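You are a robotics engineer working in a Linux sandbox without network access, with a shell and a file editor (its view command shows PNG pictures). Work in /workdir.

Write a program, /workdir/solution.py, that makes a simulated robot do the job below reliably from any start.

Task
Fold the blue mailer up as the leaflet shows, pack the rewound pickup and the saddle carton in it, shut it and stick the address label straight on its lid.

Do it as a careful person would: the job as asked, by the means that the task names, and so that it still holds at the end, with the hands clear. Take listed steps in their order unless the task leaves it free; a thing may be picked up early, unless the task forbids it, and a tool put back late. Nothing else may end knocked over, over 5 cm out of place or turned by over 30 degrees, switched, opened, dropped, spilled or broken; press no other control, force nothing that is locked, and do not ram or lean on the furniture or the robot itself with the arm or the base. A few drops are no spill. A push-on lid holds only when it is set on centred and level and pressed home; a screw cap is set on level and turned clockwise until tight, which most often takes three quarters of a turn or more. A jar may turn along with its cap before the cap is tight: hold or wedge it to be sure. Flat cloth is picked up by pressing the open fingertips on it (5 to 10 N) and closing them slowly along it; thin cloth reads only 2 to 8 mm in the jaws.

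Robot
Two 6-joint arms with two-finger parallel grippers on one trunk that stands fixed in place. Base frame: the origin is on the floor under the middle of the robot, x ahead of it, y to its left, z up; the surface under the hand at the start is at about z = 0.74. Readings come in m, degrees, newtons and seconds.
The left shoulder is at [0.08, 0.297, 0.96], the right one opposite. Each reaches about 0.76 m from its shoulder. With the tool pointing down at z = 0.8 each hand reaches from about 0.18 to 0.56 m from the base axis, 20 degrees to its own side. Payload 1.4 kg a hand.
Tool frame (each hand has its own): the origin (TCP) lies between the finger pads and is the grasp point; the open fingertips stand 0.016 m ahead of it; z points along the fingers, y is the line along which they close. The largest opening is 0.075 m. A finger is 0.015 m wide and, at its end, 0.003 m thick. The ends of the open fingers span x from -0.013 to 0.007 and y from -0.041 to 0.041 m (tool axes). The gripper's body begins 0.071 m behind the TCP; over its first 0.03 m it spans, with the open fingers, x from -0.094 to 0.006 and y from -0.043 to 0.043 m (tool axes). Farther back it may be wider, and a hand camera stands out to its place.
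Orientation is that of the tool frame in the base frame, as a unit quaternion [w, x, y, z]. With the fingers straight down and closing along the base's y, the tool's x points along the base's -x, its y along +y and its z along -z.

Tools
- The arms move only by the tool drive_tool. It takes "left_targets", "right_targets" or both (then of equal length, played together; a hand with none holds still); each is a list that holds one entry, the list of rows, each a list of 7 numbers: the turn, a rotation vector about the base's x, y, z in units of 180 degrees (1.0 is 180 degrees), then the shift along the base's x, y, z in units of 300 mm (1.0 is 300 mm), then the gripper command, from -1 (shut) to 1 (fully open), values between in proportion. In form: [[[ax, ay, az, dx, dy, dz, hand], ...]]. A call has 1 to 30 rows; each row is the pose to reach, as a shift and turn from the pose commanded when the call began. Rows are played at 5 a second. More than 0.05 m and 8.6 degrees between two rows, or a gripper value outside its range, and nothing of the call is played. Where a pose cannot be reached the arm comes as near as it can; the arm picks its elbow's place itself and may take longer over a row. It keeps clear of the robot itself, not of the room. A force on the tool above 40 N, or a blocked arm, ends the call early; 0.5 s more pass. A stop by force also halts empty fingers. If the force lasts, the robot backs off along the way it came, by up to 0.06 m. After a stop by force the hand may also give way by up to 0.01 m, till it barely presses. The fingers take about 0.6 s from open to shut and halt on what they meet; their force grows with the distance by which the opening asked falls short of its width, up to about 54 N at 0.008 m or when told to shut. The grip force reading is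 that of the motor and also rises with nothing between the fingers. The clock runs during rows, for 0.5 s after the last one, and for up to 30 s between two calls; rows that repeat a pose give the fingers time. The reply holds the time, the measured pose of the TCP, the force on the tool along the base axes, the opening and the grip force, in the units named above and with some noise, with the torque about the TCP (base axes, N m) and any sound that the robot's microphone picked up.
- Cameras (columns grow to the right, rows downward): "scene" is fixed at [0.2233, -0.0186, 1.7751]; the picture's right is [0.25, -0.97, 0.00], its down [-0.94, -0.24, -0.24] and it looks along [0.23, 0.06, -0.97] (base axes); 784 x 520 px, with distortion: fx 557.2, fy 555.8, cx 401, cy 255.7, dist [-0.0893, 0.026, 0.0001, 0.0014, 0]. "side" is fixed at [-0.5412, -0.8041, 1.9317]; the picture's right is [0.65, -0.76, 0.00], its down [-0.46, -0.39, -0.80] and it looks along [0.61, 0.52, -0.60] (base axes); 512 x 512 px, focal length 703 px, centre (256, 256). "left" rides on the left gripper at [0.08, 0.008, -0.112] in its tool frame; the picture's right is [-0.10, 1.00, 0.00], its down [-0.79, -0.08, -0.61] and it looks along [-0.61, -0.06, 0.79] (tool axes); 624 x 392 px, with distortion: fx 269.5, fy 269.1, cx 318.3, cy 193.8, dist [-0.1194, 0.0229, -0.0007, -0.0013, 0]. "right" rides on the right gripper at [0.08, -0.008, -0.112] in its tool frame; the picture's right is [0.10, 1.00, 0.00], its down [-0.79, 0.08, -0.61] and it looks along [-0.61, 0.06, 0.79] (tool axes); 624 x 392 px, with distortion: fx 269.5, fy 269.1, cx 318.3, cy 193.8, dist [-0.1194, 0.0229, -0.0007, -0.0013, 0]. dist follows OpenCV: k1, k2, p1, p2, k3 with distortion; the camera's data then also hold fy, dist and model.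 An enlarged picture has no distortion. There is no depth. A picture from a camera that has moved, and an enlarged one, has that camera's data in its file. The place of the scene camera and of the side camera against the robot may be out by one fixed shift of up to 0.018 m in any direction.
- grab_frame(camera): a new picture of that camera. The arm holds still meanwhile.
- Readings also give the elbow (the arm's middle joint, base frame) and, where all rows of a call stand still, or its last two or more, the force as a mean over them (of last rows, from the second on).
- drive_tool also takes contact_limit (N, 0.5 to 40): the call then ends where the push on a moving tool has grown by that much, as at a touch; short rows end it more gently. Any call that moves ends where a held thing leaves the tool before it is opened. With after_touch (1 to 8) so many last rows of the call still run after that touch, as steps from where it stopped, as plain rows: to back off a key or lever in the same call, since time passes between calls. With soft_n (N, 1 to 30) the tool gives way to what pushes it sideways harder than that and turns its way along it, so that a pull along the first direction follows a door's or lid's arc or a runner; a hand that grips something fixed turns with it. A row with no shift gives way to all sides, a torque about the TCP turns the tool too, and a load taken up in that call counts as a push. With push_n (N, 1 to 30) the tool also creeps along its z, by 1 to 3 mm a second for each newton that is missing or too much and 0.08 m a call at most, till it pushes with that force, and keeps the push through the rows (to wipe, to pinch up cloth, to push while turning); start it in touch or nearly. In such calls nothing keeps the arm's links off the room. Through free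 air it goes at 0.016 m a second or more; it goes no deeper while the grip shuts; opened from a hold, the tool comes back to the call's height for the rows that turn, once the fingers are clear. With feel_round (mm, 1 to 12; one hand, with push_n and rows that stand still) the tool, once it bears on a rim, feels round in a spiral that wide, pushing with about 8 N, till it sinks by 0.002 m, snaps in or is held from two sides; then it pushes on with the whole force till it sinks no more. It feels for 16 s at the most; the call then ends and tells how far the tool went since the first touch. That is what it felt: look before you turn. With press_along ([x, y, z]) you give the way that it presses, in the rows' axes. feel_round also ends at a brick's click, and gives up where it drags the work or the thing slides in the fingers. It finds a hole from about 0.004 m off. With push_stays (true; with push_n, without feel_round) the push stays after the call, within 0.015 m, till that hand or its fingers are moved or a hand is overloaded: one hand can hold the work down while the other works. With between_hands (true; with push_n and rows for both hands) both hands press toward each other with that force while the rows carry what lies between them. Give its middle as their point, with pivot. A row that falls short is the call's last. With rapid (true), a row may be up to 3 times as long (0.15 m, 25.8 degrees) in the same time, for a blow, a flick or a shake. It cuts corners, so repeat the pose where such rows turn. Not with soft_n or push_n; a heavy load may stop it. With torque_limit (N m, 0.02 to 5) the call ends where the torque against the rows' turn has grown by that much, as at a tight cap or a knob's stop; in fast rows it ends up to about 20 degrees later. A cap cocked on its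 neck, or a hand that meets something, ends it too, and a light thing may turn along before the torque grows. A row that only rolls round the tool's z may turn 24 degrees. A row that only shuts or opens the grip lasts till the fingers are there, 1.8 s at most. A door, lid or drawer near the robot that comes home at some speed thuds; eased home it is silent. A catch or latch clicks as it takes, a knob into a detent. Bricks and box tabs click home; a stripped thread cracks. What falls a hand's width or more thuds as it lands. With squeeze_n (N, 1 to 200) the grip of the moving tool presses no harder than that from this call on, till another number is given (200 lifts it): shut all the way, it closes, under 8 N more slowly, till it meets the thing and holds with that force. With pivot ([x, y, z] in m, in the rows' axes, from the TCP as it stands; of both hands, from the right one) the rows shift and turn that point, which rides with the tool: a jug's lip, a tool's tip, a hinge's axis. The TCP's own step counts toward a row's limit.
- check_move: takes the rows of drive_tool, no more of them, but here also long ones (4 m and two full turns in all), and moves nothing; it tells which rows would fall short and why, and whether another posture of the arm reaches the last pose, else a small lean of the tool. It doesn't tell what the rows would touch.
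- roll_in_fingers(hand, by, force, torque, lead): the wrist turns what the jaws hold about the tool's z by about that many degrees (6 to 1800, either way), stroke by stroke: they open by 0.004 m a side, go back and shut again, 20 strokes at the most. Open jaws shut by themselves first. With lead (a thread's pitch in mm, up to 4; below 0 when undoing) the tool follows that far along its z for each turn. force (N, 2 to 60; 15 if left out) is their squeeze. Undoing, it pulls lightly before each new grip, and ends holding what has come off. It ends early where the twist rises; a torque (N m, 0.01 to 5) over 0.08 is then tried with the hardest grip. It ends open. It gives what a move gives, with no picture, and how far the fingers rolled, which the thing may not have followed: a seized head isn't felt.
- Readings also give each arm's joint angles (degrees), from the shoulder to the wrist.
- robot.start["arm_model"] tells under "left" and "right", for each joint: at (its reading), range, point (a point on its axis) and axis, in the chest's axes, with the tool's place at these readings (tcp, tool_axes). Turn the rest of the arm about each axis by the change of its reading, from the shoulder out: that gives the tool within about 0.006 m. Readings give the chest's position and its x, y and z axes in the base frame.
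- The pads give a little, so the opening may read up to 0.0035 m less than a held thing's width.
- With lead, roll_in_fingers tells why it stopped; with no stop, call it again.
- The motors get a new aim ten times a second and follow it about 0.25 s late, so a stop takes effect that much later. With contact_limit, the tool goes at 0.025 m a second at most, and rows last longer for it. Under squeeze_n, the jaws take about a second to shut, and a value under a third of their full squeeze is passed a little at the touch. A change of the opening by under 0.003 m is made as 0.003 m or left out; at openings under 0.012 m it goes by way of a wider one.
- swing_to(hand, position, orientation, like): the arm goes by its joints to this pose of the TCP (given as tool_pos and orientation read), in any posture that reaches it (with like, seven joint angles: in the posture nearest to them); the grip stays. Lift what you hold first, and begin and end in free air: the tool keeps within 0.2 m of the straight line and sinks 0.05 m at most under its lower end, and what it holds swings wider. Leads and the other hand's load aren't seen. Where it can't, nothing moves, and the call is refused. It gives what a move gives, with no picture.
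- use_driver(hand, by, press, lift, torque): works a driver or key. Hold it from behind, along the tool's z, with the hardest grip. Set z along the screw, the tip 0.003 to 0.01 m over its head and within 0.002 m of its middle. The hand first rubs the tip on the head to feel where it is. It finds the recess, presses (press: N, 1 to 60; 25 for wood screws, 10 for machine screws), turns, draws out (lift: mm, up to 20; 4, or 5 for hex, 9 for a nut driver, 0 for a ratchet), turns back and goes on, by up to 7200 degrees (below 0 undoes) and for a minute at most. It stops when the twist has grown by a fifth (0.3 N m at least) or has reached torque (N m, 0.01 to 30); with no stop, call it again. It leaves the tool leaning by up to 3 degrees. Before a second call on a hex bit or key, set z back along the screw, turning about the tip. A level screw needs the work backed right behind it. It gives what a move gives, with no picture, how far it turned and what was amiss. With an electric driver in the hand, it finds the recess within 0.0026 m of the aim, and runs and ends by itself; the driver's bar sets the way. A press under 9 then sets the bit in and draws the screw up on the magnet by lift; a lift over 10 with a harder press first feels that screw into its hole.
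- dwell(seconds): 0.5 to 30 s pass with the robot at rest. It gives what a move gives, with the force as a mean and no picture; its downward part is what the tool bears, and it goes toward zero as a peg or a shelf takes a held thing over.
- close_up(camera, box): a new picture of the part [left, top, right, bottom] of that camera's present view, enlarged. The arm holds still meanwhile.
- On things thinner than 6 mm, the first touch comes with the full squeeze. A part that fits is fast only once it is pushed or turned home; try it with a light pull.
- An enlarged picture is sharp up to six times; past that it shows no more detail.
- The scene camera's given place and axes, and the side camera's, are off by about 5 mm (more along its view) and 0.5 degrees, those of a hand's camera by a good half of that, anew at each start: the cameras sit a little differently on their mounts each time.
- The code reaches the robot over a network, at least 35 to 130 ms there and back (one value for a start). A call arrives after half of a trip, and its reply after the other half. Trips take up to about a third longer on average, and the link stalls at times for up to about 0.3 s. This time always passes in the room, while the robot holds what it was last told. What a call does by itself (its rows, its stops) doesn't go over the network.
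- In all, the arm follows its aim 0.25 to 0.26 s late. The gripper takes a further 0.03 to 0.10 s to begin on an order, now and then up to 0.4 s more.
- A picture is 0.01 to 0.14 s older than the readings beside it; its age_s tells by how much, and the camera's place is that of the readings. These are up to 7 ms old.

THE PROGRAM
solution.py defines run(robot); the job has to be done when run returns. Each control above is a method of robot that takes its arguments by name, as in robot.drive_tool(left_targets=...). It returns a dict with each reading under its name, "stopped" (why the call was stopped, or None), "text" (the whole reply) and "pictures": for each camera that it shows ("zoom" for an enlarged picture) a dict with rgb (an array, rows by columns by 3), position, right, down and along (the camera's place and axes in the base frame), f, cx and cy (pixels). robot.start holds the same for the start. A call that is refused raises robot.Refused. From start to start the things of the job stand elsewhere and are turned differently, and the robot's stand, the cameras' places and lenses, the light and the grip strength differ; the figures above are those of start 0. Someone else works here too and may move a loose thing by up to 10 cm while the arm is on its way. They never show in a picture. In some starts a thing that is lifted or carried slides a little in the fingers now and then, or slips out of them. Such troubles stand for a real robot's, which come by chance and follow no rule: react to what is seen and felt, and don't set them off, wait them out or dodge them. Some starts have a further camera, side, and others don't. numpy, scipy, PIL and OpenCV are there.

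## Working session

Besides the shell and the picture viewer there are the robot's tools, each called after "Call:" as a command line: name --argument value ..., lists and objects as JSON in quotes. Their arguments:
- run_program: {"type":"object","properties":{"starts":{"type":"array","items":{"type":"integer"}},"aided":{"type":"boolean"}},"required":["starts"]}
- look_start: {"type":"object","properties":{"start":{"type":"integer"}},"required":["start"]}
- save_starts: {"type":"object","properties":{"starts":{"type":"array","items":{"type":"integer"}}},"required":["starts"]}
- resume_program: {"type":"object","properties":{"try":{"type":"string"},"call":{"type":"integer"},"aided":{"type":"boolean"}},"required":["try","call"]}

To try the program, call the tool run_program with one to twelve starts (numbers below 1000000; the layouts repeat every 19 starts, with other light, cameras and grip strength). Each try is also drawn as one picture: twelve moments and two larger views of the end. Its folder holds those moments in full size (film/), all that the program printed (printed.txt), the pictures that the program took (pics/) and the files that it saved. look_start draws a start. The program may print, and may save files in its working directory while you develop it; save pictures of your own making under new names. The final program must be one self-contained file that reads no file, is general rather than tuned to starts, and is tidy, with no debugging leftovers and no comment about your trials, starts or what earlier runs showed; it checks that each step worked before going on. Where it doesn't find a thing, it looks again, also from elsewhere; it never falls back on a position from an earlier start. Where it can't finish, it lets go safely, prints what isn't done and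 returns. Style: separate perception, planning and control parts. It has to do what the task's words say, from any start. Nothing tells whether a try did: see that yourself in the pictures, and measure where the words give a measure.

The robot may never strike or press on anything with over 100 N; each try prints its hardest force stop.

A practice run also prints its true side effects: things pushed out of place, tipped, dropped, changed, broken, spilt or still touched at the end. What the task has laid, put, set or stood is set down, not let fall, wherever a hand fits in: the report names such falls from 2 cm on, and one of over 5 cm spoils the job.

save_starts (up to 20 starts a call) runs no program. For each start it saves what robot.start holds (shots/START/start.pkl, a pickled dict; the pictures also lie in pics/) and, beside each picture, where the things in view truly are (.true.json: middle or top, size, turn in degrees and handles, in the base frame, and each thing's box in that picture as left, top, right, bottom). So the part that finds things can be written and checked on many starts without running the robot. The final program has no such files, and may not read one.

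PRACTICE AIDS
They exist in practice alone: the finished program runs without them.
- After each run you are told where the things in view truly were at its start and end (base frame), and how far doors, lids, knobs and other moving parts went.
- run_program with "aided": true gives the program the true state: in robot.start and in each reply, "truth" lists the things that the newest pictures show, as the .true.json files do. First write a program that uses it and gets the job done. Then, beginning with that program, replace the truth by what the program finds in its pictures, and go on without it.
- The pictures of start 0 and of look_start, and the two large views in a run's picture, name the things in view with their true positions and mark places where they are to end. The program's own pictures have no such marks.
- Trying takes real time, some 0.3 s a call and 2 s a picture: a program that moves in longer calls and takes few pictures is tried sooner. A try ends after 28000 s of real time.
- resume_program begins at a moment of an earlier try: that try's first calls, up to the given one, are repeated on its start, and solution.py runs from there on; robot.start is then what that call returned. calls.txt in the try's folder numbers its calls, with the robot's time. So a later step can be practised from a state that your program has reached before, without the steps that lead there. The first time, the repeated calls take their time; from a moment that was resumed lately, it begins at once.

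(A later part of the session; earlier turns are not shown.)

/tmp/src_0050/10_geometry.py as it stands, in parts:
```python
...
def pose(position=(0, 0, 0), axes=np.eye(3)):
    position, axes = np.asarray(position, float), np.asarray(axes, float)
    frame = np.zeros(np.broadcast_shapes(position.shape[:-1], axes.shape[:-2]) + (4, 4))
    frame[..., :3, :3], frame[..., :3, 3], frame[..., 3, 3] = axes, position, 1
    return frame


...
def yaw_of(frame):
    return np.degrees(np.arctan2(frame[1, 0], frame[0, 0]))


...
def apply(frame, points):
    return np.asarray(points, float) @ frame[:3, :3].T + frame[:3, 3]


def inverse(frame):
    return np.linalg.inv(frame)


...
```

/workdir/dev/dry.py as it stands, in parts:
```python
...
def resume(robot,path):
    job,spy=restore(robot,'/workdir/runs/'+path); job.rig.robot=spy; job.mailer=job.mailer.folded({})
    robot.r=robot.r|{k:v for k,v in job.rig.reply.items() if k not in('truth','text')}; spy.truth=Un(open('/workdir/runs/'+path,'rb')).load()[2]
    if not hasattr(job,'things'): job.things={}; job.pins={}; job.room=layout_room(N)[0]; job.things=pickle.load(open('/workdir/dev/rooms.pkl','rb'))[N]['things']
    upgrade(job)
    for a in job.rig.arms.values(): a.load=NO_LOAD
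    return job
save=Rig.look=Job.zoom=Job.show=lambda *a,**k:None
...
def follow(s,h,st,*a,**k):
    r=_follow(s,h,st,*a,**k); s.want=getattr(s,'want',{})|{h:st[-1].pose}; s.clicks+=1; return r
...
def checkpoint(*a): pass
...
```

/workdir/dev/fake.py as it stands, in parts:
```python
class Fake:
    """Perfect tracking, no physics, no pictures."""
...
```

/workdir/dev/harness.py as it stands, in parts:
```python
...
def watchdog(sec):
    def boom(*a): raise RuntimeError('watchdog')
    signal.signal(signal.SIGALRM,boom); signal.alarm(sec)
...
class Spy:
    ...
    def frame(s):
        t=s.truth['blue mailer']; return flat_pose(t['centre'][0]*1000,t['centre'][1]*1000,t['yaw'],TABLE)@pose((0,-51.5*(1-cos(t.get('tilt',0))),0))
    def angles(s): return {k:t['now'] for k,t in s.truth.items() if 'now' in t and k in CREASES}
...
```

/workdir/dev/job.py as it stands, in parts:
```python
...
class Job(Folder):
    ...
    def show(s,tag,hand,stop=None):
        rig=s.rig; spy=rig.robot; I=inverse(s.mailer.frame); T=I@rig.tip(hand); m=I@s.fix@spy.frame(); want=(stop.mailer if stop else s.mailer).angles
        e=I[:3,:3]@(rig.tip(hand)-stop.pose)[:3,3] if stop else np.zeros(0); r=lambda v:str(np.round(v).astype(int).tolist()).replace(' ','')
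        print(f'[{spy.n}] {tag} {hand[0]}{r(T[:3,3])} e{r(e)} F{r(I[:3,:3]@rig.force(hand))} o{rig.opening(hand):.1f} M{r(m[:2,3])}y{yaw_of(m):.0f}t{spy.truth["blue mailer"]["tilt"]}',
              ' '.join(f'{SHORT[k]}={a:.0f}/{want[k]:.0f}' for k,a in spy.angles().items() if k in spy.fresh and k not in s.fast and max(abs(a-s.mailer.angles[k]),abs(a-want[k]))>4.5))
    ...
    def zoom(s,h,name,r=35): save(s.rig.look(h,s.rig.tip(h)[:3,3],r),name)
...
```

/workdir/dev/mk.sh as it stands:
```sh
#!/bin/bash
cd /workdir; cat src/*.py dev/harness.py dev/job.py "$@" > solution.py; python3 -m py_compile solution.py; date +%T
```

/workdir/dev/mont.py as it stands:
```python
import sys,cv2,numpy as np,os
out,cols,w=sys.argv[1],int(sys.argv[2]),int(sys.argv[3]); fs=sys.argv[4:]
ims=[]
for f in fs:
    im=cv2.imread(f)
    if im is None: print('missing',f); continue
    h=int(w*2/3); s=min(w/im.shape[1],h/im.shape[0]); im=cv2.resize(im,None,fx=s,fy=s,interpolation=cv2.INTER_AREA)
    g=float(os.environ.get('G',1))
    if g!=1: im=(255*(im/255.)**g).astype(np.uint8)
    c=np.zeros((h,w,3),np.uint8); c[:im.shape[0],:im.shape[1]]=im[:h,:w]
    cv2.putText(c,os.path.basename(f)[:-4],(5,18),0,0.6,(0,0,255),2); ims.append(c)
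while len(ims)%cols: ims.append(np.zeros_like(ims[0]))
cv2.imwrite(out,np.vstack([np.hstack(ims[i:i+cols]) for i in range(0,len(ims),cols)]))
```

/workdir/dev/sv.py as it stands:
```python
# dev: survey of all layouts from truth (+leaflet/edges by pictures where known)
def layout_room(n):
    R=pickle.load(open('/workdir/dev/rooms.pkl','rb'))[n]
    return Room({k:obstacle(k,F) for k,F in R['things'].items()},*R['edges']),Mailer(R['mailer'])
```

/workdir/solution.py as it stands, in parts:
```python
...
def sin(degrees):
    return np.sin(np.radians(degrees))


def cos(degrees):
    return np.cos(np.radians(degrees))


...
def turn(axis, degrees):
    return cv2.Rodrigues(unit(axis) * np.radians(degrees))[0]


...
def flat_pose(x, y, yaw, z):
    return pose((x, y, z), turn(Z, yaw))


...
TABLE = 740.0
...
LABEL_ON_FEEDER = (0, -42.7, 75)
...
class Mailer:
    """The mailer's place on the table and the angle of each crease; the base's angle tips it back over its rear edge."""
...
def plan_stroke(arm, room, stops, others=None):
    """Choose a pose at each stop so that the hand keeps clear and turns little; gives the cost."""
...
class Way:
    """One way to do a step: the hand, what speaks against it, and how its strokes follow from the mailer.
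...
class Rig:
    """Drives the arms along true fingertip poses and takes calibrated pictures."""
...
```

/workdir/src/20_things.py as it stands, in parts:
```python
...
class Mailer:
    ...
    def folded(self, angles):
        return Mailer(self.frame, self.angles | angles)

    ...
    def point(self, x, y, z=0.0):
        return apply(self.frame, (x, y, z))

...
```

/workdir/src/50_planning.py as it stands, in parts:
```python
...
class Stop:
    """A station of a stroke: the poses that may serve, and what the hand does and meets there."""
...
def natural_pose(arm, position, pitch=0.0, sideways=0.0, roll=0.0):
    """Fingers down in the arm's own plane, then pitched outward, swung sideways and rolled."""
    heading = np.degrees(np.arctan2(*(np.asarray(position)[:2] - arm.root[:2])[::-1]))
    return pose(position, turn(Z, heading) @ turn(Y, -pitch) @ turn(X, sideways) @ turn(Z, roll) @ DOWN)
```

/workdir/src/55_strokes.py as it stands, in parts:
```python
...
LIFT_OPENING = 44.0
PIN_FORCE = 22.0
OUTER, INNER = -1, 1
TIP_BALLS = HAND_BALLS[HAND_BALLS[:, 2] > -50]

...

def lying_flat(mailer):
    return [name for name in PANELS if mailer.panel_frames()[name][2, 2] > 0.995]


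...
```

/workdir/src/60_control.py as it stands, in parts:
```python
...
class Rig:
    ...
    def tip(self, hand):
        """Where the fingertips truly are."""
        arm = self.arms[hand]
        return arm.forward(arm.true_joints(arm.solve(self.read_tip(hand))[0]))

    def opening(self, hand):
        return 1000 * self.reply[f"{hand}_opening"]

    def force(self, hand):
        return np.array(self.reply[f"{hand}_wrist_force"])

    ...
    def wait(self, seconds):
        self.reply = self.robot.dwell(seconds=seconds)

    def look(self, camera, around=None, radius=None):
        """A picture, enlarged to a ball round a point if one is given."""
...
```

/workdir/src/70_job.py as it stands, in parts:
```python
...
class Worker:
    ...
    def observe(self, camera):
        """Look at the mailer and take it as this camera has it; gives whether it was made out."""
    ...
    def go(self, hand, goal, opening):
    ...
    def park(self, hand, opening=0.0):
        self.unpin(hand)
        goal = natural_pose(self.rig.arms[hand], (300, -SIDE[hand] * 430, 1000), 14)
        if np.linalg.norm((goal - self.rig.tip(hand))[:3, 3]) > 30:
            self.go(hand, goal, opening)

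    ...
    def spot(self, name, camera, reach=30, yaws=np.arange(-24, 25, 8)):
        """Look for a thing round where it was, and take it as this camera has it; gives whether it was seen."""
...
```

View /workdir/runs/073_start3/film.png

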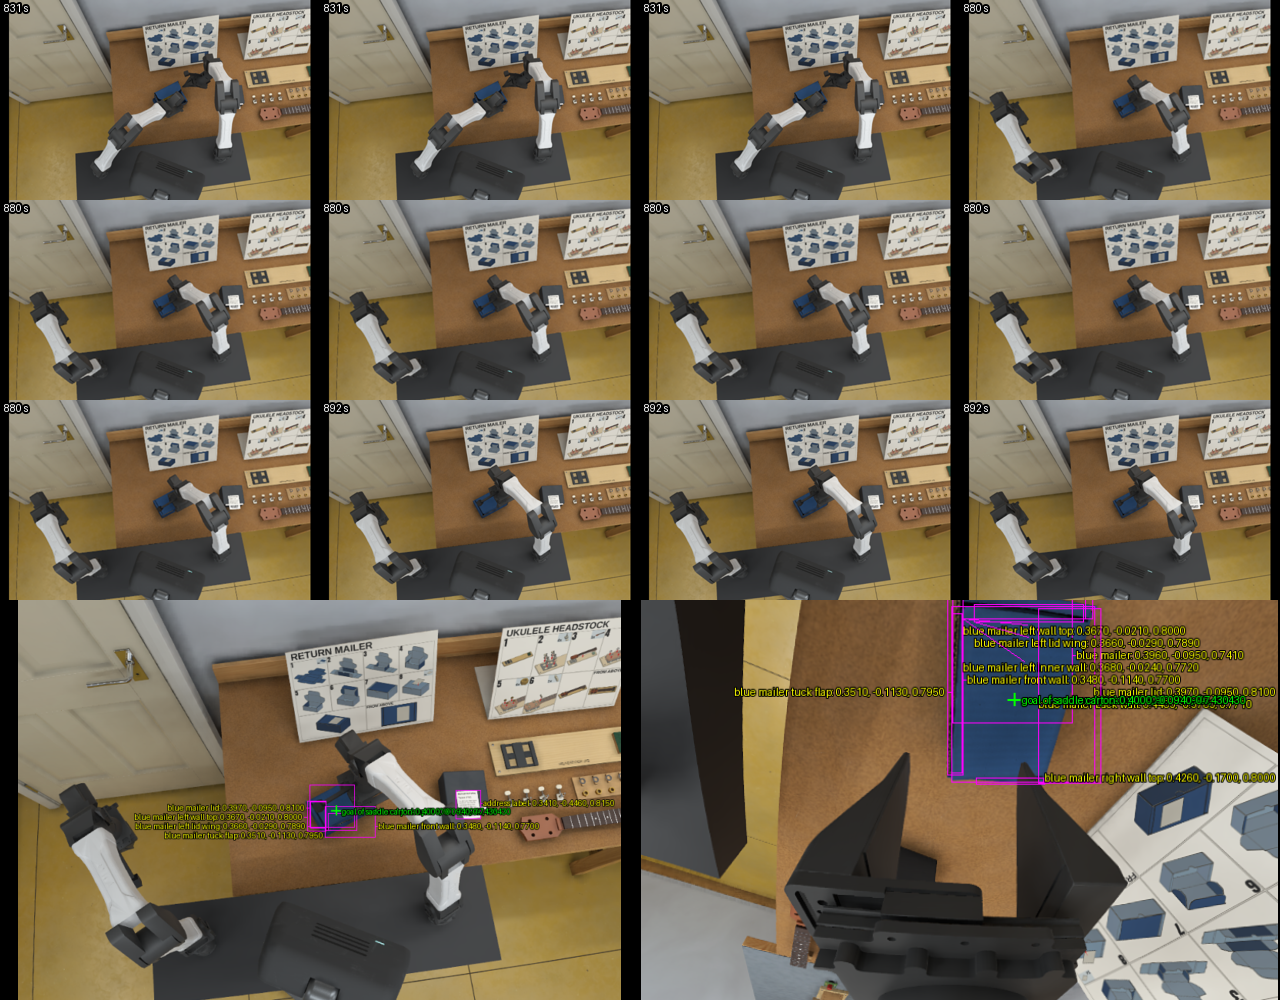

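```bash
cd /workdir; cat dev/dry.py dev/fake.py; cat > dev/e38.py <<'EOF'
def run(robot):
    watchdog(600)
    j=resume(robot,'073_start3/ck_352.pkl'); rig=j.rig; spy=rig.robot; j.every=1; j.cheat=1
    h='right'; j.mailer=j.mailer.folded({'lid':76,'tuck':100})
    rig.follow(h,[Stop(pose(30*Z)@rig.tip(h),j.mailer,0)]); j.observe(h)
    A=rig.tip(h)[:3,:3]; M=j.mailer.frame
    def at(y,z,F,sp=30): return Stop(pose(apply(M,(0,y,z)),A),j.mailer,0,-F*Z,speed=sp)
    for F,T in ((8,1),(14,1),(22,1),(22,25)):
        rig.follow(h,[at(-32,90,0),at(-32,62,3),at(-32,60,F)],3); j.show(f'press {F}',h); rig.wait(T); print(spy.angles()['lid'],spy.angles()['tuck'])
        rig.follow(h,[at(-32,62,0),at(-32,100,0)],3); v=rig.look('scene',j.mailer.point(0,0,30),110); save(v,f'p{F}_{T}'); print('rest',spy.angles()['lid'],spy.angles()['tuck'],spy.angles()['front'])
    rig.wait(20); rig.look('scene'); print('rest',spy.angles()['lid'])
    print({k:v for k,v in spy.truth['lid'].items()})
EOF
dev/mk.sh dev/e38.py
```

```text
import sys
exec(open('/workdir/solution.py').read()); exec(open('/workdir/dev/fake.py').read()); exec(open('/workdir/dev/sv.py').read())
os.makedirs('/tmp/dry',exist_ok=True); os.chdir('/tmp/dry'); N=int(sys.argv[1])
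def resume(robot,path):
    job,spy=restore(robot,'/workdir/runs/'+path); job.rig.robot=spy; job.mailer=job.mailer.folded({})
    robot.r=robot.r|{k:v for k,v in job.rig.reply.items() if k not in('truth','text')}; spy.truth=Un(open('/workdir/runs/'+path,'rb')).load()[2]
    if not hasattr(job,'things'): job.things={}; job.pins={}; job.room=layout_room(N)[0]; job.things=pickle.load(open('/workdir/dev/rooms.pkl','rb'))[N]['things']
    upgrade(job)
    for a in job.rig.arms.values(): a.load=NO_LOAD
    return job
save=Rig.look=Job.zoom=Job.show=lambda *a,**k:None
def _obs(s,*a): s.doubts=dict.fromkeys(PANELS,2.); return True
Job.observe=_obs
Rig.tip=lambda s,h: s.want[h] if h in getattr(s,'want',{}) else s.read_tip(h)
_follow=Rig.follow
def follow(s,h,st,*a,**k):
    r=_follow(s,h,st,*a,**k); s.want=getattr(s,'want',{})|{h:st[-1].pose}; s.clicks+=1; return r
Rig.follow=follow
Job.spot=Job.holds=lambda *a:True
def checkpoint(*a): pass
f=Fake(N); run(f); print('sim s',f.rows/5)
class Fake:
    """Perfect tracking, no physics, no pictures."""
    def __init__(s,n):
        import glob
        s.start=pickle.load(open(f'/workdir/shots/{n}/start.pkl','rb')); t={}
        for f in glob.glob(f'/workdir/shots/{n}/pics/*.true.json'):
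            d=json.load(open(f))
            for x in (d if isinstance(d,list) else d.get('things',d)): t[x['name']]=x
        s.start['truth']=list(t.values()); s.r={k:v for k,v in s.start.items() if k not in('pictures','truth')}; s.r['text']='time'; s.rows=0
    def drive_tool(s,**kw):
        for h in HANDS:
            if h+'_targets' in kw:
                rows=np.array(kw[h+'_targets'][0]); s.rows+=len(rows); r=rows[-1]; w,x,y,z=s.r[h+'_orientation']
                q=(Rotation.from_rotvec(r[:3]*np.pi)*Rotation.from_quat([x,y,z,w])).as_quat()
                s.r=s.r|{h+'_orientation':[q[3],*q[:3]],h+'_tool_pos':np.array(s.r[h+'_tool_pos'])+r[3:6]*.3,h+'_opening':(r[6]+1)*.0375}
        return s.r
    def dwell(s,seconds): s.rows+=5*seconds; return s.r
def fake_job(n):
    j=Job(Fake(n)); j.mailer=Mailer(j.rig.robot.frame()); j.fix=np.eye(4); j.truth_blocks()
    for h in HANDS: j.park(h)
    return j
01:27:14
```

Call:
resume_program --try "073_start3" --call 352 --aided true

```text
start 3: the program ran to its end; ended at 970 s after 20 calls; force stops 0; side effects: none; picture: runs/074_start3/film.png
truly, at the start (base frame, m): blue mailer middle [0.355, -0.138, 0.741], turned -66.0 degrees; rewound pickup middle [0.29, 0.15, 0.748], turned 126.0 degrees; blue mailer inside top [0.358, -0.136, 0.743], turned -66.0 degrees; saddle carton middle [0.476, 0.147, 0.748], turned 41.0 degrees; address label middle [0.341, -0.446, 0.815], turned -94.0 degrees; blue mailer right front ear middle [0.325, -0.263, 0.741], turned to -0.0 degrees (shut 90.0, open 0.0); blue mailer front wall middle [0.282, -0.171, 0.741], turned to 0.0 degrees (shut 90.0, open 0.0); blue mailer right outer wall middle [0.401, -0.24, 0.741], turned to -0.0 degrees (shut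 90.0, open 0.0); blue mailer right wall top middle [0.414, -0.27, 0.741], turned to -0.0 degrees (shut 90.0, open 0.0); blue mailer right inner wall middle [0.427, -0.298, 0.741], turned to -0.0 degrees (shut 90.0, open 0.0); label feeder middle [0.383, -0.45, 0.777], turned -94.0 degrees; blue mailer right back ear middle [0.469, -0.198, 0.741], turned to 0.0 degrees (shut 90.0, open 0.0); blue mailer left front ear middle [0.241, -0.077, 0.741], turned to -0.0 degrees (shut 90.0, open 0.0); blue mailer back wall middle [0.428, -0.104, 0.741], turned to -0.0 degrees (shut 90.0, open 0.0); blue mailer left outer wall middle [0.309, -0.035, 0.741], turned to -0.0 degrees (shut 90.0, open 0.0); blue mailer left wall top middle [0.295, -0.006, 0.741], turned to -0.0 degrees (shut 90.0, open 0.0)
truly, at the end (base frame, m): blue mailer middle [0.396, -0.095, 0.741], turned -68.0 degrees; rewound pickup middle [0.382, -0.101, 0.752], turned 115.0 degrees; blue mailer inside top [0.4, -0.094, 0.743], turned -68.0 degrees; saddle carton middle [0.424, -0.09, 0.751], turned -68.0 degrees; address label middle [0.341, -0.446, 0.815], turned -94.0 degrees; blue mailer lid middle [0.396, -0.095, 0.797], turned to 91.2 degrees (shut 90.0, open 0.0); blue mailer tuck flap middle [0.351, -0.113, 0.77], turned to 88.3 degrees (shut 90.0, open 0.0); blue mailer front wall middle [0.348, -0.114, 0.77], turned to 89.2 degrees (shut 90.0, open 0.0); blue mailer left wall top middle [0.366, -0.021, 0.8], turned to 87.0 degrees (shut 90.0, open 0.0); blue mailer right wall top middle [0.426, -0.17, 0.8], turned to 79.9 degrees (shut 90.0, open 0.0); blue mailer left lid wing middle [0.37, -0.028, 0.776], turned to 88.9 degrees (shut 90.0, open 0.0); blue mailer right lid wing middle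 [0.423, -0.16, 0.776], turned to 94.1 degrees (shut 90.0, open 0.0); blue mailer left front ear middle [0.339, -0.032, 0.769], turned to 89.4 degrees (shut 90.0, open 0.0); blue mailer left inner wall middle [0.368, -0.024, 0.772], turned to 92.3 degrees (shut 90.0, open 0.0); blue mailer right inner wall middle [0.424, -0.166, 0.773], turned to 99.3 degrees (shut 90.0, open 0.0); blue mailer right front ear middle [0.398, -0.181, 0.769], turned to 89.4 degrees (shut 90.0, open 0.0)
truly, parts that move: blue mailer right front ear turns from 90 (shut) to 0 (open) degrees: -0 at the start, -0 to 89.4 on the way, 89.4 at the end; blue mailer front wall turns from 90 (shut) to 0 (open) degrees: 0 at the start, 0 to 89.4 on the way, 89.2 at the end; blue mailer right outer wall turns from 90 (shut) to 0 (open) degrees: -0 at the start, -0 to 89.6 on the way, 89.6 at the end; blue mailer right wall top turns from 90 (shut) to 0 (open) degrees: -0 at the start, -0 to 79.9 on the way, 79.9 at the end; blue mailer right inner wall turns from 90 (shut) to 0 (open) degrees: -0 at the start, -0 to 99.3 on the way, 99.3 at the end; blue mailer right back ear turns from 90 (shut) to 0 (open) degrees: 0 at the start, 0 to 89.5 on the way, 89.5 at the end; blue mailer left front ear turns from 90 (shut) to 0 (open) degrees: -0 at the start, -0 to 89.4 on the way, 89.4 at the end; blue mailer back wall turns from 90 (shut) to 0 (open) degrees: -0 at the start, -0 to 91.3 on the way, 91.2 at the end
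[354] seen r d[-1,-1,-2]y-0 front=90 back=92 lid=75 tuck=100?12 lw=88 rw=94
[355] press 8 r[1,-36,52] e[] F[0,0,4] o0.0 M[0,0]y0t0 lid=91/76 tuck=89/100
91.4 88.9
rest 91.1 88.9 89.2
[359] press 14 r[3,-40,51] e[] F[-1,1,11] o0.0 M[0,0]y0t0 lid=92/76 tuck=89/100
91.5 88.6
rest 91.1 88.6 89.2
[363] press 22 r[3,-42,50] e[] F[0,2,18] o0.0 M[0,0]y0t0 lid=92/76 tuck=88/100
91.5 88.4
rest 91.2 88.4 89.3
[367] press 22 r[4,-43,50] e[] F[0,-1,18] o0.0 M[0,0]y0t0 lid=92/76 tuck=88/100
91.5 88.2
rest 91.2 88.3 89.2
rest 91.2
{'name': 'blue mailer lid', 'centre': [0.396, -0.095, 0.797], 'moves': 'turns', 'axis': [0.37, -0.93, 0.0], 'pivot': [0.443, -0.077, 0.799], 'now': 91.2, 'shut_open': [90.0, 0.0]}
```

```bash
cd /workdir; cat > dev/e39.py <<'EOF'
def run(robot):
    watchdog(600)
    j=resume(robot,'073_start3/ck_352.pkl'); rig=j.rig; spy=rig.robot; j.every=1; j.cheat=1
    h='right'; j.mailer=j.mailer.folded({'lid':76,'tuck':100})
    rig.follow(h,[Stop(pose(30*Z)@rig.tip(h),j.mailer,0)]); j.observe(h)
    A=rig.tip(h)[:3,:3]; M=j.mailer.frame
    def at(y,z,F,sp=30): return Stop(pose(apply(M,(0,y,z)),A),j.mailer,0,-F*Z,speed=sp)
    rig.follow(h,[at(-32,90,0),at(-32,62,3),at(-32,60,10)],3); rig.wait(1)
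    rig.follow(h,[at(-32,62,0),at(-32,110,0)],3); j.mailer=j.mailer.folded({'lid':91,'tuck':89})
    j.fast|={'lid':91,'tuck':89,'front':89,'back':91,'left wing':90,'right wing':90}
    j.park(h); j.observe('scene'); checkpoint(j,rig,'shut')
    L=j.things['leaflet']; F=j.things['feeder']; print(L[:3,3],yaw_of(L),F[:3,3],yaw_of(F))
    save(rig.look('scene',apply(L,(-40,25,40)),90),'leaf')
    save(rig.look('scene',apply(F,(0,-30,75)),70),'feed')
    save(rig.look('scene',j.mailer.point(0,0,60),100),'box')
    arm=rig.arms[h]
    j.go(h,natural_pose(arm,apply(F,(0,-110,130)),30,0,90),60); save(rig.look(h),'feed2'); save(rig.look(h,apply(F,(0,-60,75)),60),'feed3')
    print(spy.truth['address label'],spy.truth['label feeder'])
    j.go(h,natural_pose(arm,apply(L,(-30,-110,130)),35),60); save(rig.look(h,apply(L,(-40,25,40)),90),'leaf2')
EOF
dev/mk.sh dev/e39.py
```

```text
01:29:32
```

Call:
resume_program --try "073_start3" --call 352 --aided true

```text
start 3: the program ran to its end; ended at 905 s after 15 calls; force stops 0; side effects: none; picture: runs/075_start3/film.png
truly, at the start (base frame, m): blue mailer middle [0.355, -0.138, 0.741], turned -66.0 degrees; rewound pickup middle [0.29, 0.15, 0.748], turned 126.0 degrees; blue mailer inside top [0.358, -0.136, 0.743], turned -66.0 degrees; saddle carton middle [0.476, 0.147, 0.748], turned 41.0 degrees; address label middle [0.341, -0.446, 0.815], turned -94.0 degrees; blue mailer right front ear middle [0.325, -0.263, 0.741], turned to -0.0 degrees (shut 90.0, open 0.0); blue mailer front wall middle [0.282, -0.171, 0.741], turned to 0.0 degrees (shut 90.0, open 0.0); blue mailer right outer wall middle [0.401, -0.24, 0.741], turned to -0.0 degrees (shut 90.0, open 0.0); blue mailer right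 wall top middle [0.414, -0.27, 0.741], turned to -0.0 degrees (shut 90.0, open 0.0); blue mailer right inner wall middle [0.427, -0.298, 0.741], turned to -0.0 degrees (shut 90.0, open 0.0); label feeder middle [0.383, -0.45, 0.777], turned -94.0 degrees; blue mailer right back ear middle [0.469, -0.198, 0.741], turned to 0.0 degrees (shut 90.0, open 0.0); blue mailer left front ear middle [0.241, -0.077, 0.741], turned to -0.0 degrees (shut 90.0, open 0.0); blue mailer back wall middle [0.428, -0.104, 0.741], turned to -0.0 degrees (shut 90.0, open 0.0); blue mailer left outer wall middle [0.309, -0.035, 0.741], turned to -0.0 degrees (shut 90.0, open 0.0); blue mailer left wall top middle [0.295, -0.006, 0.741], turned to -0.0 degrees (shut 90.0, open 0.0)
truly, at the end (base frame, m): address label middle [0.341, -0.446, 0.815], turned -94.0 degrees; blue mailer right wall top middle [0.426, -0.17, 0.8], turned to 79.8 degrees (shut 90.0, open 0.0); blue mailer right lid wing middle [0.423, -0.16, 0.777], turned to 94.1 degrees (shut 90.0, open 0.0); blue mailer right outer wall middle [0.427, -0.173, 0.771], turned to 89.6 degrees (shut 90.0, open 0.0); blue mailer right inner wall middle [0.424, -0.166, 0.773], turned to 99.3 degrees (shut 90.0, open 0.0); blue mailer lid middle [0.396, -0.095, 0.798], turned to 90.5 degrees (shut 90.0, open 0.0); blue mailer back wall middle [0.443, -0.076, 0.771], turned to 91.2 degrees (shut 90.0, open 0.0); blue mailer tuck flap middle [0.35, -0.113, 0.771], turned to 89.1 degrees (shut 90.0, open 0.0); blue mailer front wall middle [0.348, -0.115, 0.77], turned to 89.2 degrees (shut 90.0, open 0.0); leaflet middle [0.725, -0.204, 0.873], turned -87.0 degrees; blue mailer left wall top middle [0.366, -0.021, 0.8], turned to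 87.0 degrees (shut 90.0, open 0.0); blue mailer left lid wing middle [0.37, -0.028, 0.777], turned to 88.9 degrees (shut 90.0, open 0.0); blue mailer left outer wall middle [0.365, -0.018, 0.771], turned to 89.5 degrees (shut 90.0, open 0.0); label feeder middle [0.383, -0.45, 0.777], turned -94.0 degrees
truly, parts that move: blue mailer right front ear turns from 90 (shut) to 0 (open) degrees: -0 at the start, -0 to 89.4 on the way, 89.4 at the end; blue mailer front wall turns from 90 (shut) to 0 (open) degrees: 0 at the start, 0 to 89.2 on the way, 89.2 at the end; blue mailer right outer wall turns from 90 (shut) to 0 (open) degrees: -0 at the start, -0 to 89.6 on the way, 89.6 at the end; blue mailer right wall top turns from 90 (shut) to 0 (open) degrees: -0 at the start, -0 to 79.8 on the way, 79.8 at the end; blue mailer right inner wall turns from 90 (shut) to 0 (open) degrees: -0 at the start, -0 to 99.3 on the way, 99.3 at the end; blue mailer right back ear turns from 90 (shut) to 0 (open) degrees: 0 at the start, 0 to 0 on the way, 0 at the end; blue mailer left front ear turns from 90 (shut) to 0 (open) degrees: -0 at the start, -0 to 89.4 on the way, 89.4 at the end; blue mailer back wall turns from 90 (shut) to 0 (open) degrees: -0 at the start, -0 to 91.3 on the way, 91.2 at the end
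[354] seen r d[-1,-1,-2]y-0 front=89 back=92 lid=75 tuck=100?12 lw=88 rw=94
[359] seen s d[3,-3,2]y0 
CK shut 359
[ 633.  -209.3  740. ] -87.0 [ 388.5 -450.8  740. ] -95.00000000000001
{'name': 'address label', 'centre': [0.341, -0.446, 0.815], 'size': [0.06, 0.08, 0.0], 'yaw': -94.0, 'tilt': 0, 'foot_top_z': [0.815, 0.816]} {'name': 'label feeder', 'centre': [0.383, -0.45, 0.777], 'size': [0.12, 0.118, 0.075], 'yaw': -94.0, 'tilt': 0, 'foot_top_z': [0.74, 0.815]}
```

```bash
cd /workdir/runs/075_start3; G=0.8 python3 ../../dev/mont.py /tmp/m.png 3 520 leaf.jpg leaf2.jpg box.jpg feed.jpg feed2.jpg feed3.jpg
```

```text
(no output)
```

View /tmp/m.png

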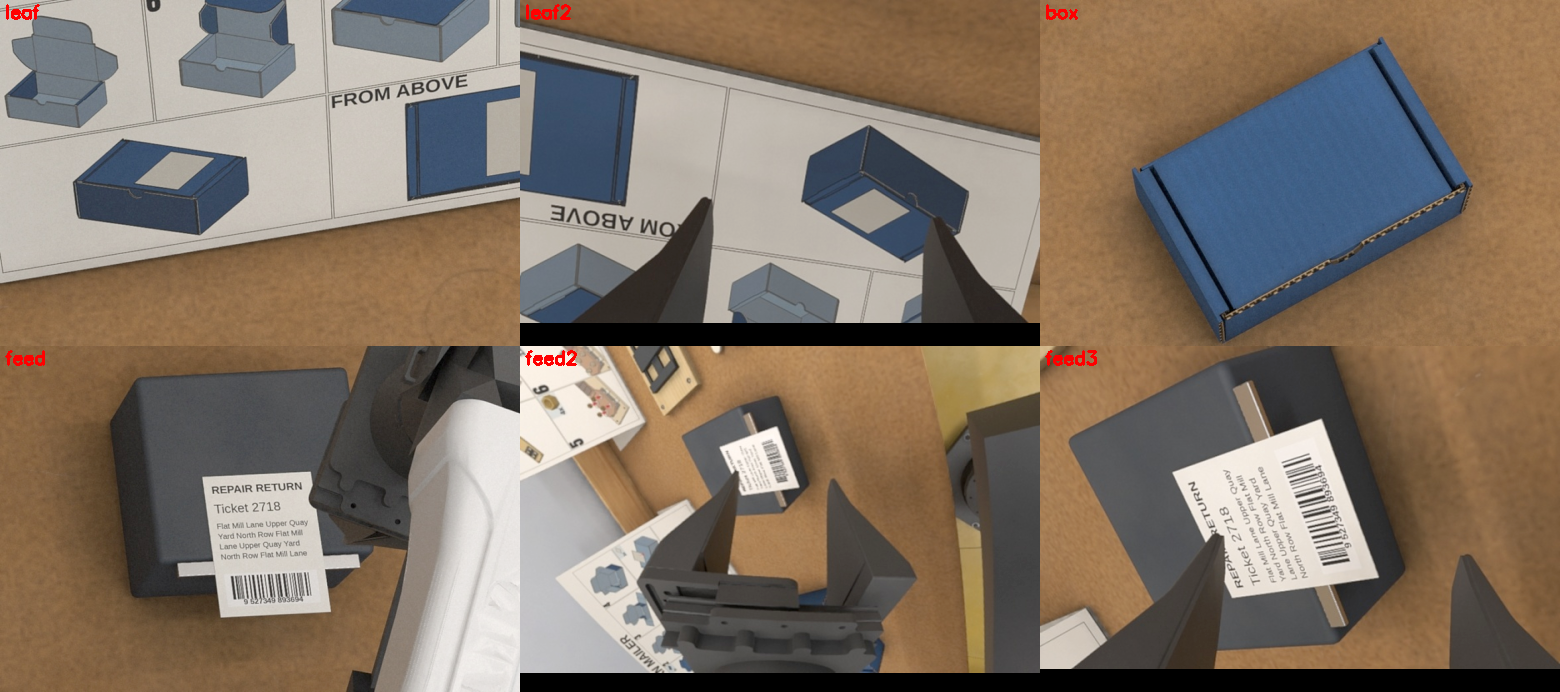

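```bash
cd /workdir
python3 - <<'EOF'
import re
p='/workdir/src/55_strokes.py'; s=open(p).read()
new='''def label_stop(mailer, label, slope, slant, sign, peeled=0.0, opening=0.0, away=0.0, up=0.0, speed=40):
    """The fingers on the near end of a label that lies at a pose, with some more of its length lifted at their slope."""
    across = turn(X, -slope) @ Z
    back = turn(across, slant) @ turn(X, -slope) @ -Y
    tip = (0, LABEL_GRIP + peeled * (1 - cos(slope)), peeled * sin(slope) + up) + away * back + 6 * abs(sin(slant)) * back
    return Stop(label @ pose(tip, np.c_[np.cross(back, sign * across), sign * across, -back]), mailer, opening,
                touch=("lid",), ignore=("feeder",), speed=speed)


def peel_stroke(mailer, label, slope, slant, sign):
    """Grip the end of the label that overhangs the feeder, and peel the label off."""
    stop = functools.partial(label_stop, mailer, label, slope, slant, sign)
    strokes = [stop(0, 36, 45), stop(0, 36, 20), stop(0, 36), stop(0, 0, speed=25)], [stop(length) for length in (20, 45, 70)], [stop(70, up=45)]
    for part in sum(strokes, []):
        part.apart = True
    return strokes


def peel_ways(label):
    return [Way("right", abs(slope - 40) / 10 + abs(slant) / 10, peel_stroke, label, slope, slant, sign)
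            for slope in (30, 40, 50, 60) for slant in (0, 15, -15) for sign in (1, -1)]


def lying_flat(mailer):'''
s=s.replace("def lying_flat(mailer):",new,1).replace("PIN_FORCE = 22.0\n","PIN_FORCE = 22.0\nLABEL_GRIP = -28.0\n",1)
open(p,'w').write(s)
EOF
echo "def run(r): pass" > /tmp/none.py; dev/mk.sh /tmp/none.py; cat dev/sv.py; cat > dev/t4.py <<'EOF'
exec(open('/workdir/solution.py').read()); exec(open('/workdir/dev/fake.py').read()); exec(open('/workdir/dev/sv.py').read())
rooms=pickle.load(open('/workdir/dev/rooms.pkl','rb'))
for n in range(19):
    rig=Rig(Fake(n)); room=layout_room(n)[0]; F=rooms[n]['things']['feeder']; L=F@pose(LABEL_ON_FEEDER); m=Mailer(flat_pose(400,200,-90,TABLE))
    o=[]
    for slope in (15,25,35,45,55):
      r=[]
      for slant in (0,20,-20):
        for sign in (1,-1):
            c=plan_stroke(rig.arms['right'],room,sum(peel_stroke(m,L,slope,slant,sign),[])); r.append('-' if not np.isfinite(c) else str(min(9,int(c))))
      o.append(f'{slope}:'+''.join(r))
    print(n,L[:2,3],round(yaw_of(L)),*o)
EOF
python3 dev/t4.py
```

```text
01:31:06
# dev: survey of all layouts from truth (+leaflet/edges by pictures where known)
def layout_room(n):
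    R=pickle.load(open('/workdir/dev/rooms.pkl','rb'))[n]
    return Room({k:obstacle(k,F) for k,F in R['things'].items()},*R['edges']),Mailer(R['mailer'])
0 [ 498. -269.] -68 15:--0--- 25:000-0- 35:000-00 45:000-00 55:000-00
1 [ 454. -279.] -86 15:------ 25:--0--0 35:000000 45:000000 55:000000
2 [ 398. -275.] -72 15:------ 25:------ 35:0-0--- 45:0-0--0 55:000-00
3 [ 341. -446.] -94 15:------ 25:------ 35:------ 45:--0--- 55:0-0-00
4 [ 377. -342.] -82 15:------ 25:------ 35:--0--- 45:0-0--- 55:000-00
5 [ 502. -212.] -93 15:-----0 25:000000 35:0000-0 45:0000-0 55:0000-0
6 [ 448. -360.] -127 15:-0---- 25:-0---0 35:-0-0-0 45:-000-0 55:-000-0
7 [ 423. -294.] -74 15:--0--- 25:--0--- 35:0-0--- 45:000-00 55:000-00
8 [ 431. -236.] -83 15:------ 25:--1--- 35:--0--0 45:000000 55:000000
9 [ 476. -243.] -107 15:------ 25:00-0-0 35:-000-0 45:-000-0 55:-000-0
10 [ 416. -404.] -108 15:------ 25:-----0 35:--0--0 45:000000 55:000000
11 [ 349. -418.] -95 15:------ 25:------ 35:------ 45:0-0--- 55:000-00
12 [ 451. -280.] -110 15:------ 25:-0---0 35:00-0-0 45:-000-0 55:1000-0
13 [ 531. -350.] -70 15:0-0--- 25:000-00 35:0-0-00 45:0-0-00 55:0-0-00
14 [ 396. -363.] -69 15:------ 25:------ 35:0-0--- 45:0-0-0- 55:0-0-00
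15 [ 431. -232.] -78 15:------ 25:--0--- 35:--0--0 45:000000 55:000000
16 [ 531. -311.] -76 15:--00-- 25:000000 35:000-00 45:000-00 55:000-00
17 [ 324. -438.] -97 15:------ 25:------ 35:------ 45:--0--- 55:000-01
18 [ 420. -252.] -108 15:------ 25:-0---0 35:-0---0 45:-0-0-0 55:-000-0
```

```bash
cd /workdir; cat > dev/e40.py <<'EOF'
def lab(j,tag):
    spy=j.rig.robot; t=spy.truth['address label']; print(f'[{spy.n}]',tag,'fresh' if 'address label' in spy.fresh else 'old',np.array(t['centre'])*1000,t['yaw'],t['tilt'],t['size'],t.get('foot_top_z'),'tip',j.rig.tip('right')[:3,3],'o',round(j.rig.opening('right'),1),'F',j.rig.force('right'))
def run(robot):
    watchdog(600)
    j=resume(robot,'075_start3/ck_shut.pkl'); rig=j.rig; spy=rig.robot; h='right'; arm=rig.arms[h]
    L=j.things['feeder']@pose(LABEL_ON_FEEDER)
    take,there,back=peel_stroke(j.mailer,L,45,20,1); print(plan_stroke(arm,j.room,take+there+back))
    j.go(h,take[0].pose,take[0].opening); j.spot('feeder',h,12,np.arange(-4,5,2)); save(rig.look(h),'a0')
    L=j.things['feeder']@pose(LABEL_ON_FEEDER); print(L[:3,3]); lab(j,'start')
    take,there,back=peel_stroke(j.mailer,L,45,20,1)
    rig.follow(h,take[1:3],3); j.zoom(h,'a1',50); lab(j,'open')
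    rig.follow(h,take[3:],4); j.zoom(h,'a2',50); lab(j,'shut')
    for i,s in enumerate(there+back):
        rig.follow(h,[s],2); j.zoom(h,f'b{i}',70); lab(j,f'peel{i}')
    save(rig.look('scene',rig.tip(h)[:3,3],90),'c0')
    j.L=L; checkpoint(j,rig,'peeled')
EOF
dev/mk.sh dev/e40.py
```

```text
01:31:27
```

Call:
resume_program --try "075_start3" --call 359 --aided true

```text
start 3: the program ran to its end; ended at 914 s after 16 calls; force stops 0; side effects: ret label is still touched; picture: runs/076_start3/film.png
truly, at the start (base frame, m): blue mailer middle [0.355, -0.138, 0.741], turned -66.0 degrees; rewound pickup middle [0.29, 0.15, 0.748], turned 126.0 degrees; blue mailer inside top [0.358, -0.136, 0.743], turned -66.0 degrees; saddle carton middle [0.476, 0.147, 0.748], turned 41.0 degrees; address label middle [0.341, -0.446, 0.815], turned -94.0 degrees; blue mailer right front ear middle [0.325, -0.263, 0.741], turned to -0.0 degrees (shut 90.0, open 0.0); blue mailer front wall middle [0.282, -0.171, 0.741], turned to 0.0 degrees (shut 90.0, open 0.0); blue mailer right outer wall middle [0.401, -0.24, 0.741], turned to -0.0 degrees (shut 90.0, open 0.0); blue mailer right wall top middle [0.414, -0.27, 0.741], turned to -0.0 degrees (shut 90.0, open 0.0); blue mailer right inner wall middle [0.427, -0.298, 0.741], turned to -0.0 degrees (shut 90.0, open 0.0); label feeder middle [0.383, -0.45, 0.777], turned -94.0 degrees; blue mailer right back ear middle [0.469, -0.198, 0.741], turned to 0.0 degrees (shut 90.0, open 0.0); blue mailer left front ear middle [0.241, -0.077, 0.741], turned to -0.0 degrees (shut 90.0, open 0.0); blue mailer back wall middle [0.428, -0.104, 0.741], turned to -0.0 degrees (shut 90.0, open 0.0);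 blue mailer left outer wall middle [0.309, -0.035, 0.741], turned to -0.0 degrees (shut 90.0, open 0.0); blue mailer left wall top middle [0.295, -0.006, 0.741], turned to -0.0 degrees (shut 90.0, open 0.0)
truly, at the end (base frame, m): address label middle [0.351, -0.446, 0.886], turned -96.0 degrees; label feeder middle [0.383, -0.45, 0.777], turned -94.0 degrees; machine head middle [0.359, -0.591, 0.763], turned -86.0 degrees; machine head middle [0.359, -0.645, 0.763], turned -96.0 degrees; machine head middle [0.359, -0.695, 0.763], turned -87.0 degrees; blue mailer right wall top middle [0.426, -0.17, 0.8], turned to 79.8 degrees (shut 90.0, open 0.0); blue mailer right outer wall middle [0.427, -0.173, 0.771], turned to 89.6 degrees (shut 90.0, open 0.0); blue mailer right inner wall middle [0.424, -0.166, 0.773], turned to 99.3 degrees (shut 90.0, open 0.0); blue mailer right lid wing middle [0.423, -0.16, 0.777], turned to 94.1 degrees (shut 90.0, open 0.0); machine head middle [0.359, -0.749, 0.763], turned -93.0 degrees; blue mailer front wall middle [0.348, -0.115, 0.77], turned to 89.2 degrees (shut 90.0, open 0.0); blue mailer tuck flap middle [0.35, -0.113, 0.771], turned to 89.1 degrees (shut 90.0, open 0.0); blue mailer lid middle [0.396, -0.095, 0.798], turned to 90.5 degrees (shut 90.0, open 0.0); ukulele neck middle [0.26, -0.802, 0.767], turned -90.0 degrees; bush nut middle [0.345, -0.825, 0.752], turned -90.0 degrees; bush washer middle [0.383, -0.825, 0.757], turned -90.0 degrees
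truly, parts that move: blue mailer right front ear turns from 90 (shut) to 0 (open) degrees: -0 at the start, -0 to 89.4 on the way, 89.4 at the end; blue mailer front wall turns from 90 (shut) to 0 (open) degrees: 0 at the start, 0 to 89.2 on the way, 89.2 at the end; blue mailer right outer wall turns from 90 (shut) to 0 (open) degrees: -0 at the start, -0 to 89.6 on the way, 89.6 at the end; blue mailer right wall top turns from 90 (shut) to 0 (open) degrees: -0 at the start, -0 to 79.8 on the way, 79.8 at the end; blue mailer right inner wall turns from 90 (shut) to 0 (open) degrees: -0 at the start, -0 to 99.3 on the way, 99.3 at the end; blue mailer right back ear turns from 90 (shut) to 0 (open) degrees: 0 at the start, 0 to 0 on the way, 0 at the end; blue mailer left front ear turns from 90 (shut) to 0 (open) degrees: -0 at the start, -0 to 89.4 on the way, 89.4 at the end; blue mailer back wall turns from 90 (shut) to 0 (open) degrees: -0 at the start, -0 to 91.3 on the way, 91.2 at the end
0.0
[361] spot feeder right True [ 386.4 -452.9] -95 d [-2.1 -2.1] true [383, -450, 777] -94 t0
[ 343.9 -449.2  815. ]
[362] start fresh [ 341. -446.  815.] -94.0 0 [0.06, 0.08, 0.0] [0.815, 0.816] tip [ 284.9 -457.8  847.3] o 36.4 F [ 1.3 -3.6  0.4]
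[364] open fresh [ 341. -446.  815.] -94.0 0 [0.06, 0.08, 0.0] [0.815, 0.816] tip [ 313.8 -447.7  818.4] o 36.4 F [-0.9 -0.9  1.5]
[366] shut fresh [ 346. -447.  824.] -95.0 1 [0.06, 0.08, 0.0] [0.815, 0.833] tip [ 318.3 -446.   828.3] o 0.4 F [-2.9 -1.5  4.4]
[368] peel0 fresh [ 346. -447.  825.] -96.0 3 [0.06, 0.08, 0.0] [0.815, 0.836] tip [ 319.6 -445.6  831.5] o 0.4 F [-0.4 -0.1 -0.7]
[370] peel1 fresh [ 352. -447.  833.] -96.0 26 [0.06, 0.08, 0.0] [0.815, 0.852] tip [ 327.3 -445.5  847.1] o 0.4 F [ 0.5  0.2 -1.8]
[372] peel2 fresh [ 355. -447.  842.] -96.0 43 [0.06, 0.08, 0.0] [0.815, 0.869] tip [ 335.1 -446.1  865.4] o 0.4 F [-1.   0.1 -1.2]
[374] peel3 fresh [ 351. -446.  886.] -96.0 49 [0.06, 0.08, 0.0] [0.856, 0.916] tip [ 334.1 -446.5  911.3] o 0.4 F [-0.8  2.  -0.9]
CK peeled 375
```

```bash
cd /workdir/runs/076_start3; G=0.8 python3 ../../dev/mont.py /tmp/m.png 4 400 a0.jpg a1.jpg a2.jpg b0.jpg b1.jpg b2.jpg b3.jpg c0.jpg
```

```text
(no output)
```

View /tmp/m.png

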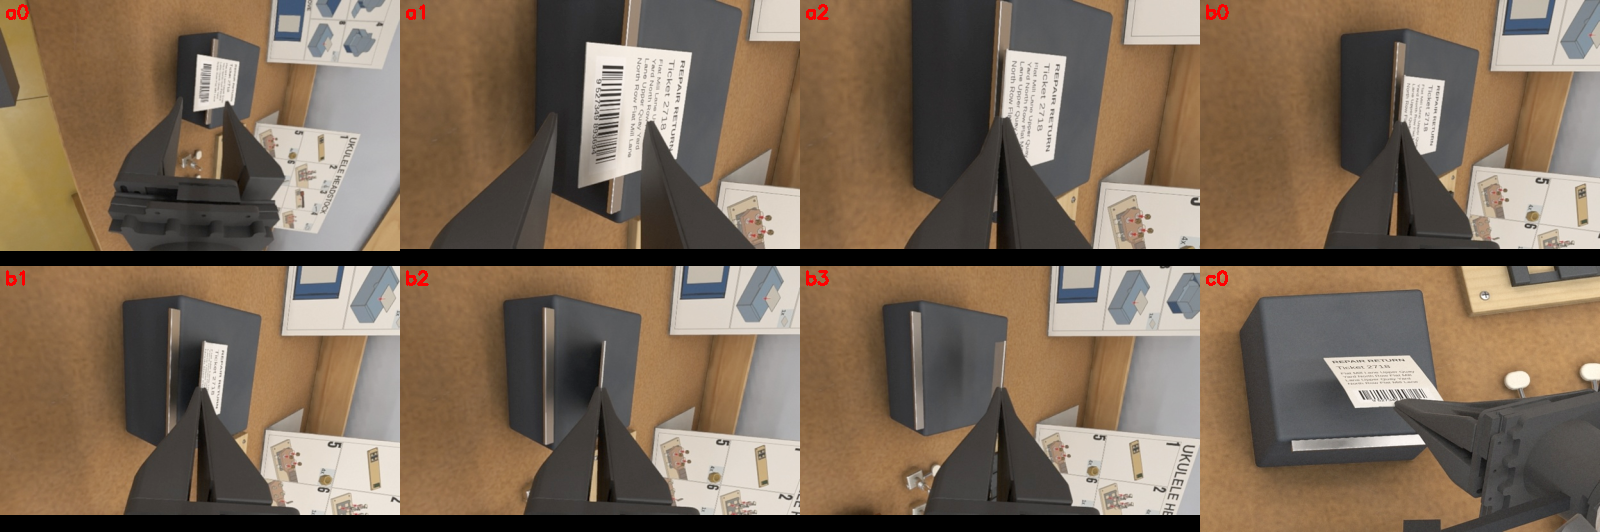

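```bash
cd /workdir; python3 - <<'EOF'
p='/workdir/src/55_strokes.py'; s=open(p).read()
s=s.replace('''def label_stop(mailer, label, slope, slant, sign, peeled=0.0, opening=0.0, away=0.0, up=0.0, speed=40):
    """The fingers on the near end of a label that lies at a pose, with some more of its length lifted at their slope."""''','''def label_stop(mailer, label, slope, slant, sign, lifted, opening=0.0, away=0.0, up=0.0, speed=40):
    """The fingers on the near end of a label that lies at a pose, with some of its length lifted at their slope."""''')
s=s.replace("tip = (0, LABEL_GRIP + peeled * (1 - cos(slope)), peeled * sin(slope) + up) + away * back + 6 * abs(sin(slant)) * back",
"tip = (0, lifted - 40, up) + (lifted - LABEL_GRIP) * turn(X, -slope) @ -Y + (away + 6 * abs(sin(slant))) * back")
s=s.replace("LABEL_GRIP = -28.0","LABEL_GRIP = 14.0")
s=s.replace("[stop(0, 36, 45), stop(0, 36, 20), stop(0, 36), stop(0, 0, speed=25)], [stop(length) for length in (20, 45, 70)], [stop(70, up=45)]",
"[stop(25, 52, 45), stop(25, 52, 20), stop(25, 52), stop(25, 0, speed=25)], [stop(length) for length in (45, 65, 80)], [stop(80, up=45)]")
open(p,'w').write(s)
EOF
cat > dev/e41.py <<'EOF'
def lab(j,tag,h='right'):
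    spy=j.rig.robot; t=spy.truth['address label']; I=inverse(spy.frame()); r=lambda v:np.round(v).astype(int)
    print(f'[{spy.n}]',tag,'fresh' if 'address label' in spy.fresh else 'old',r(apply(I,np.array(t['centre'])*1000)),round(t['yaw']-yaw_of(spy.frame())),t['tilt'],r(np.array(t.get('foot_top_z'))*1000-740),'tip',r(apply(inverse(j.mailer.frame),j.rig.tip(h)[:3,3])),'o',round(j.rig.opening(h),1),'F',r(j.rig.force(h)),r(spy.frame()[:2,3]))
def run(robot):
    watchdog(600)
    j=resume(robot,'076_start3/ck_peeled.pkl'); rig=j.rig; spy=rig.robot; h='right'; arm=rig.arms[h]
    def stops():
        L=j.mailer.frame@pose((22,0,61)); f=functools.partial(label_stop,j.mailer,L,45,20,1)
        return f,[f(87,up=30),f(87,up=4),f(80),f(60),f(40),f(25)]
    f,st=stops(); print(plan_stroke(arm,j.room,st))
    j.go(h,pose(20*Z)@st[0].pose,0); j.observe(h); f,st=stops()
    for i,s in enumerate(st):
        rig.follow(h,[s],2); j.zoom(h,f'a{i}',70); lab(j,f'lay{i}')
    checkpoint(j,rig,'laid')
    for i,s in enumerate([f(25,10),f(25,10,10),f(25,10,25),f(25,10,50)]):
        rig.follow(h,[s],2); j.zoom(h,f'b{i}',70); lab(j,f'out{i}')
    j.park(h); save(rig.look('scene',j.mailer.point(0,0,60),100),'c0'); lab(j,'end')
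EOF
dev/mk.sh dev/e41.py
```

```text
01:33:21
```

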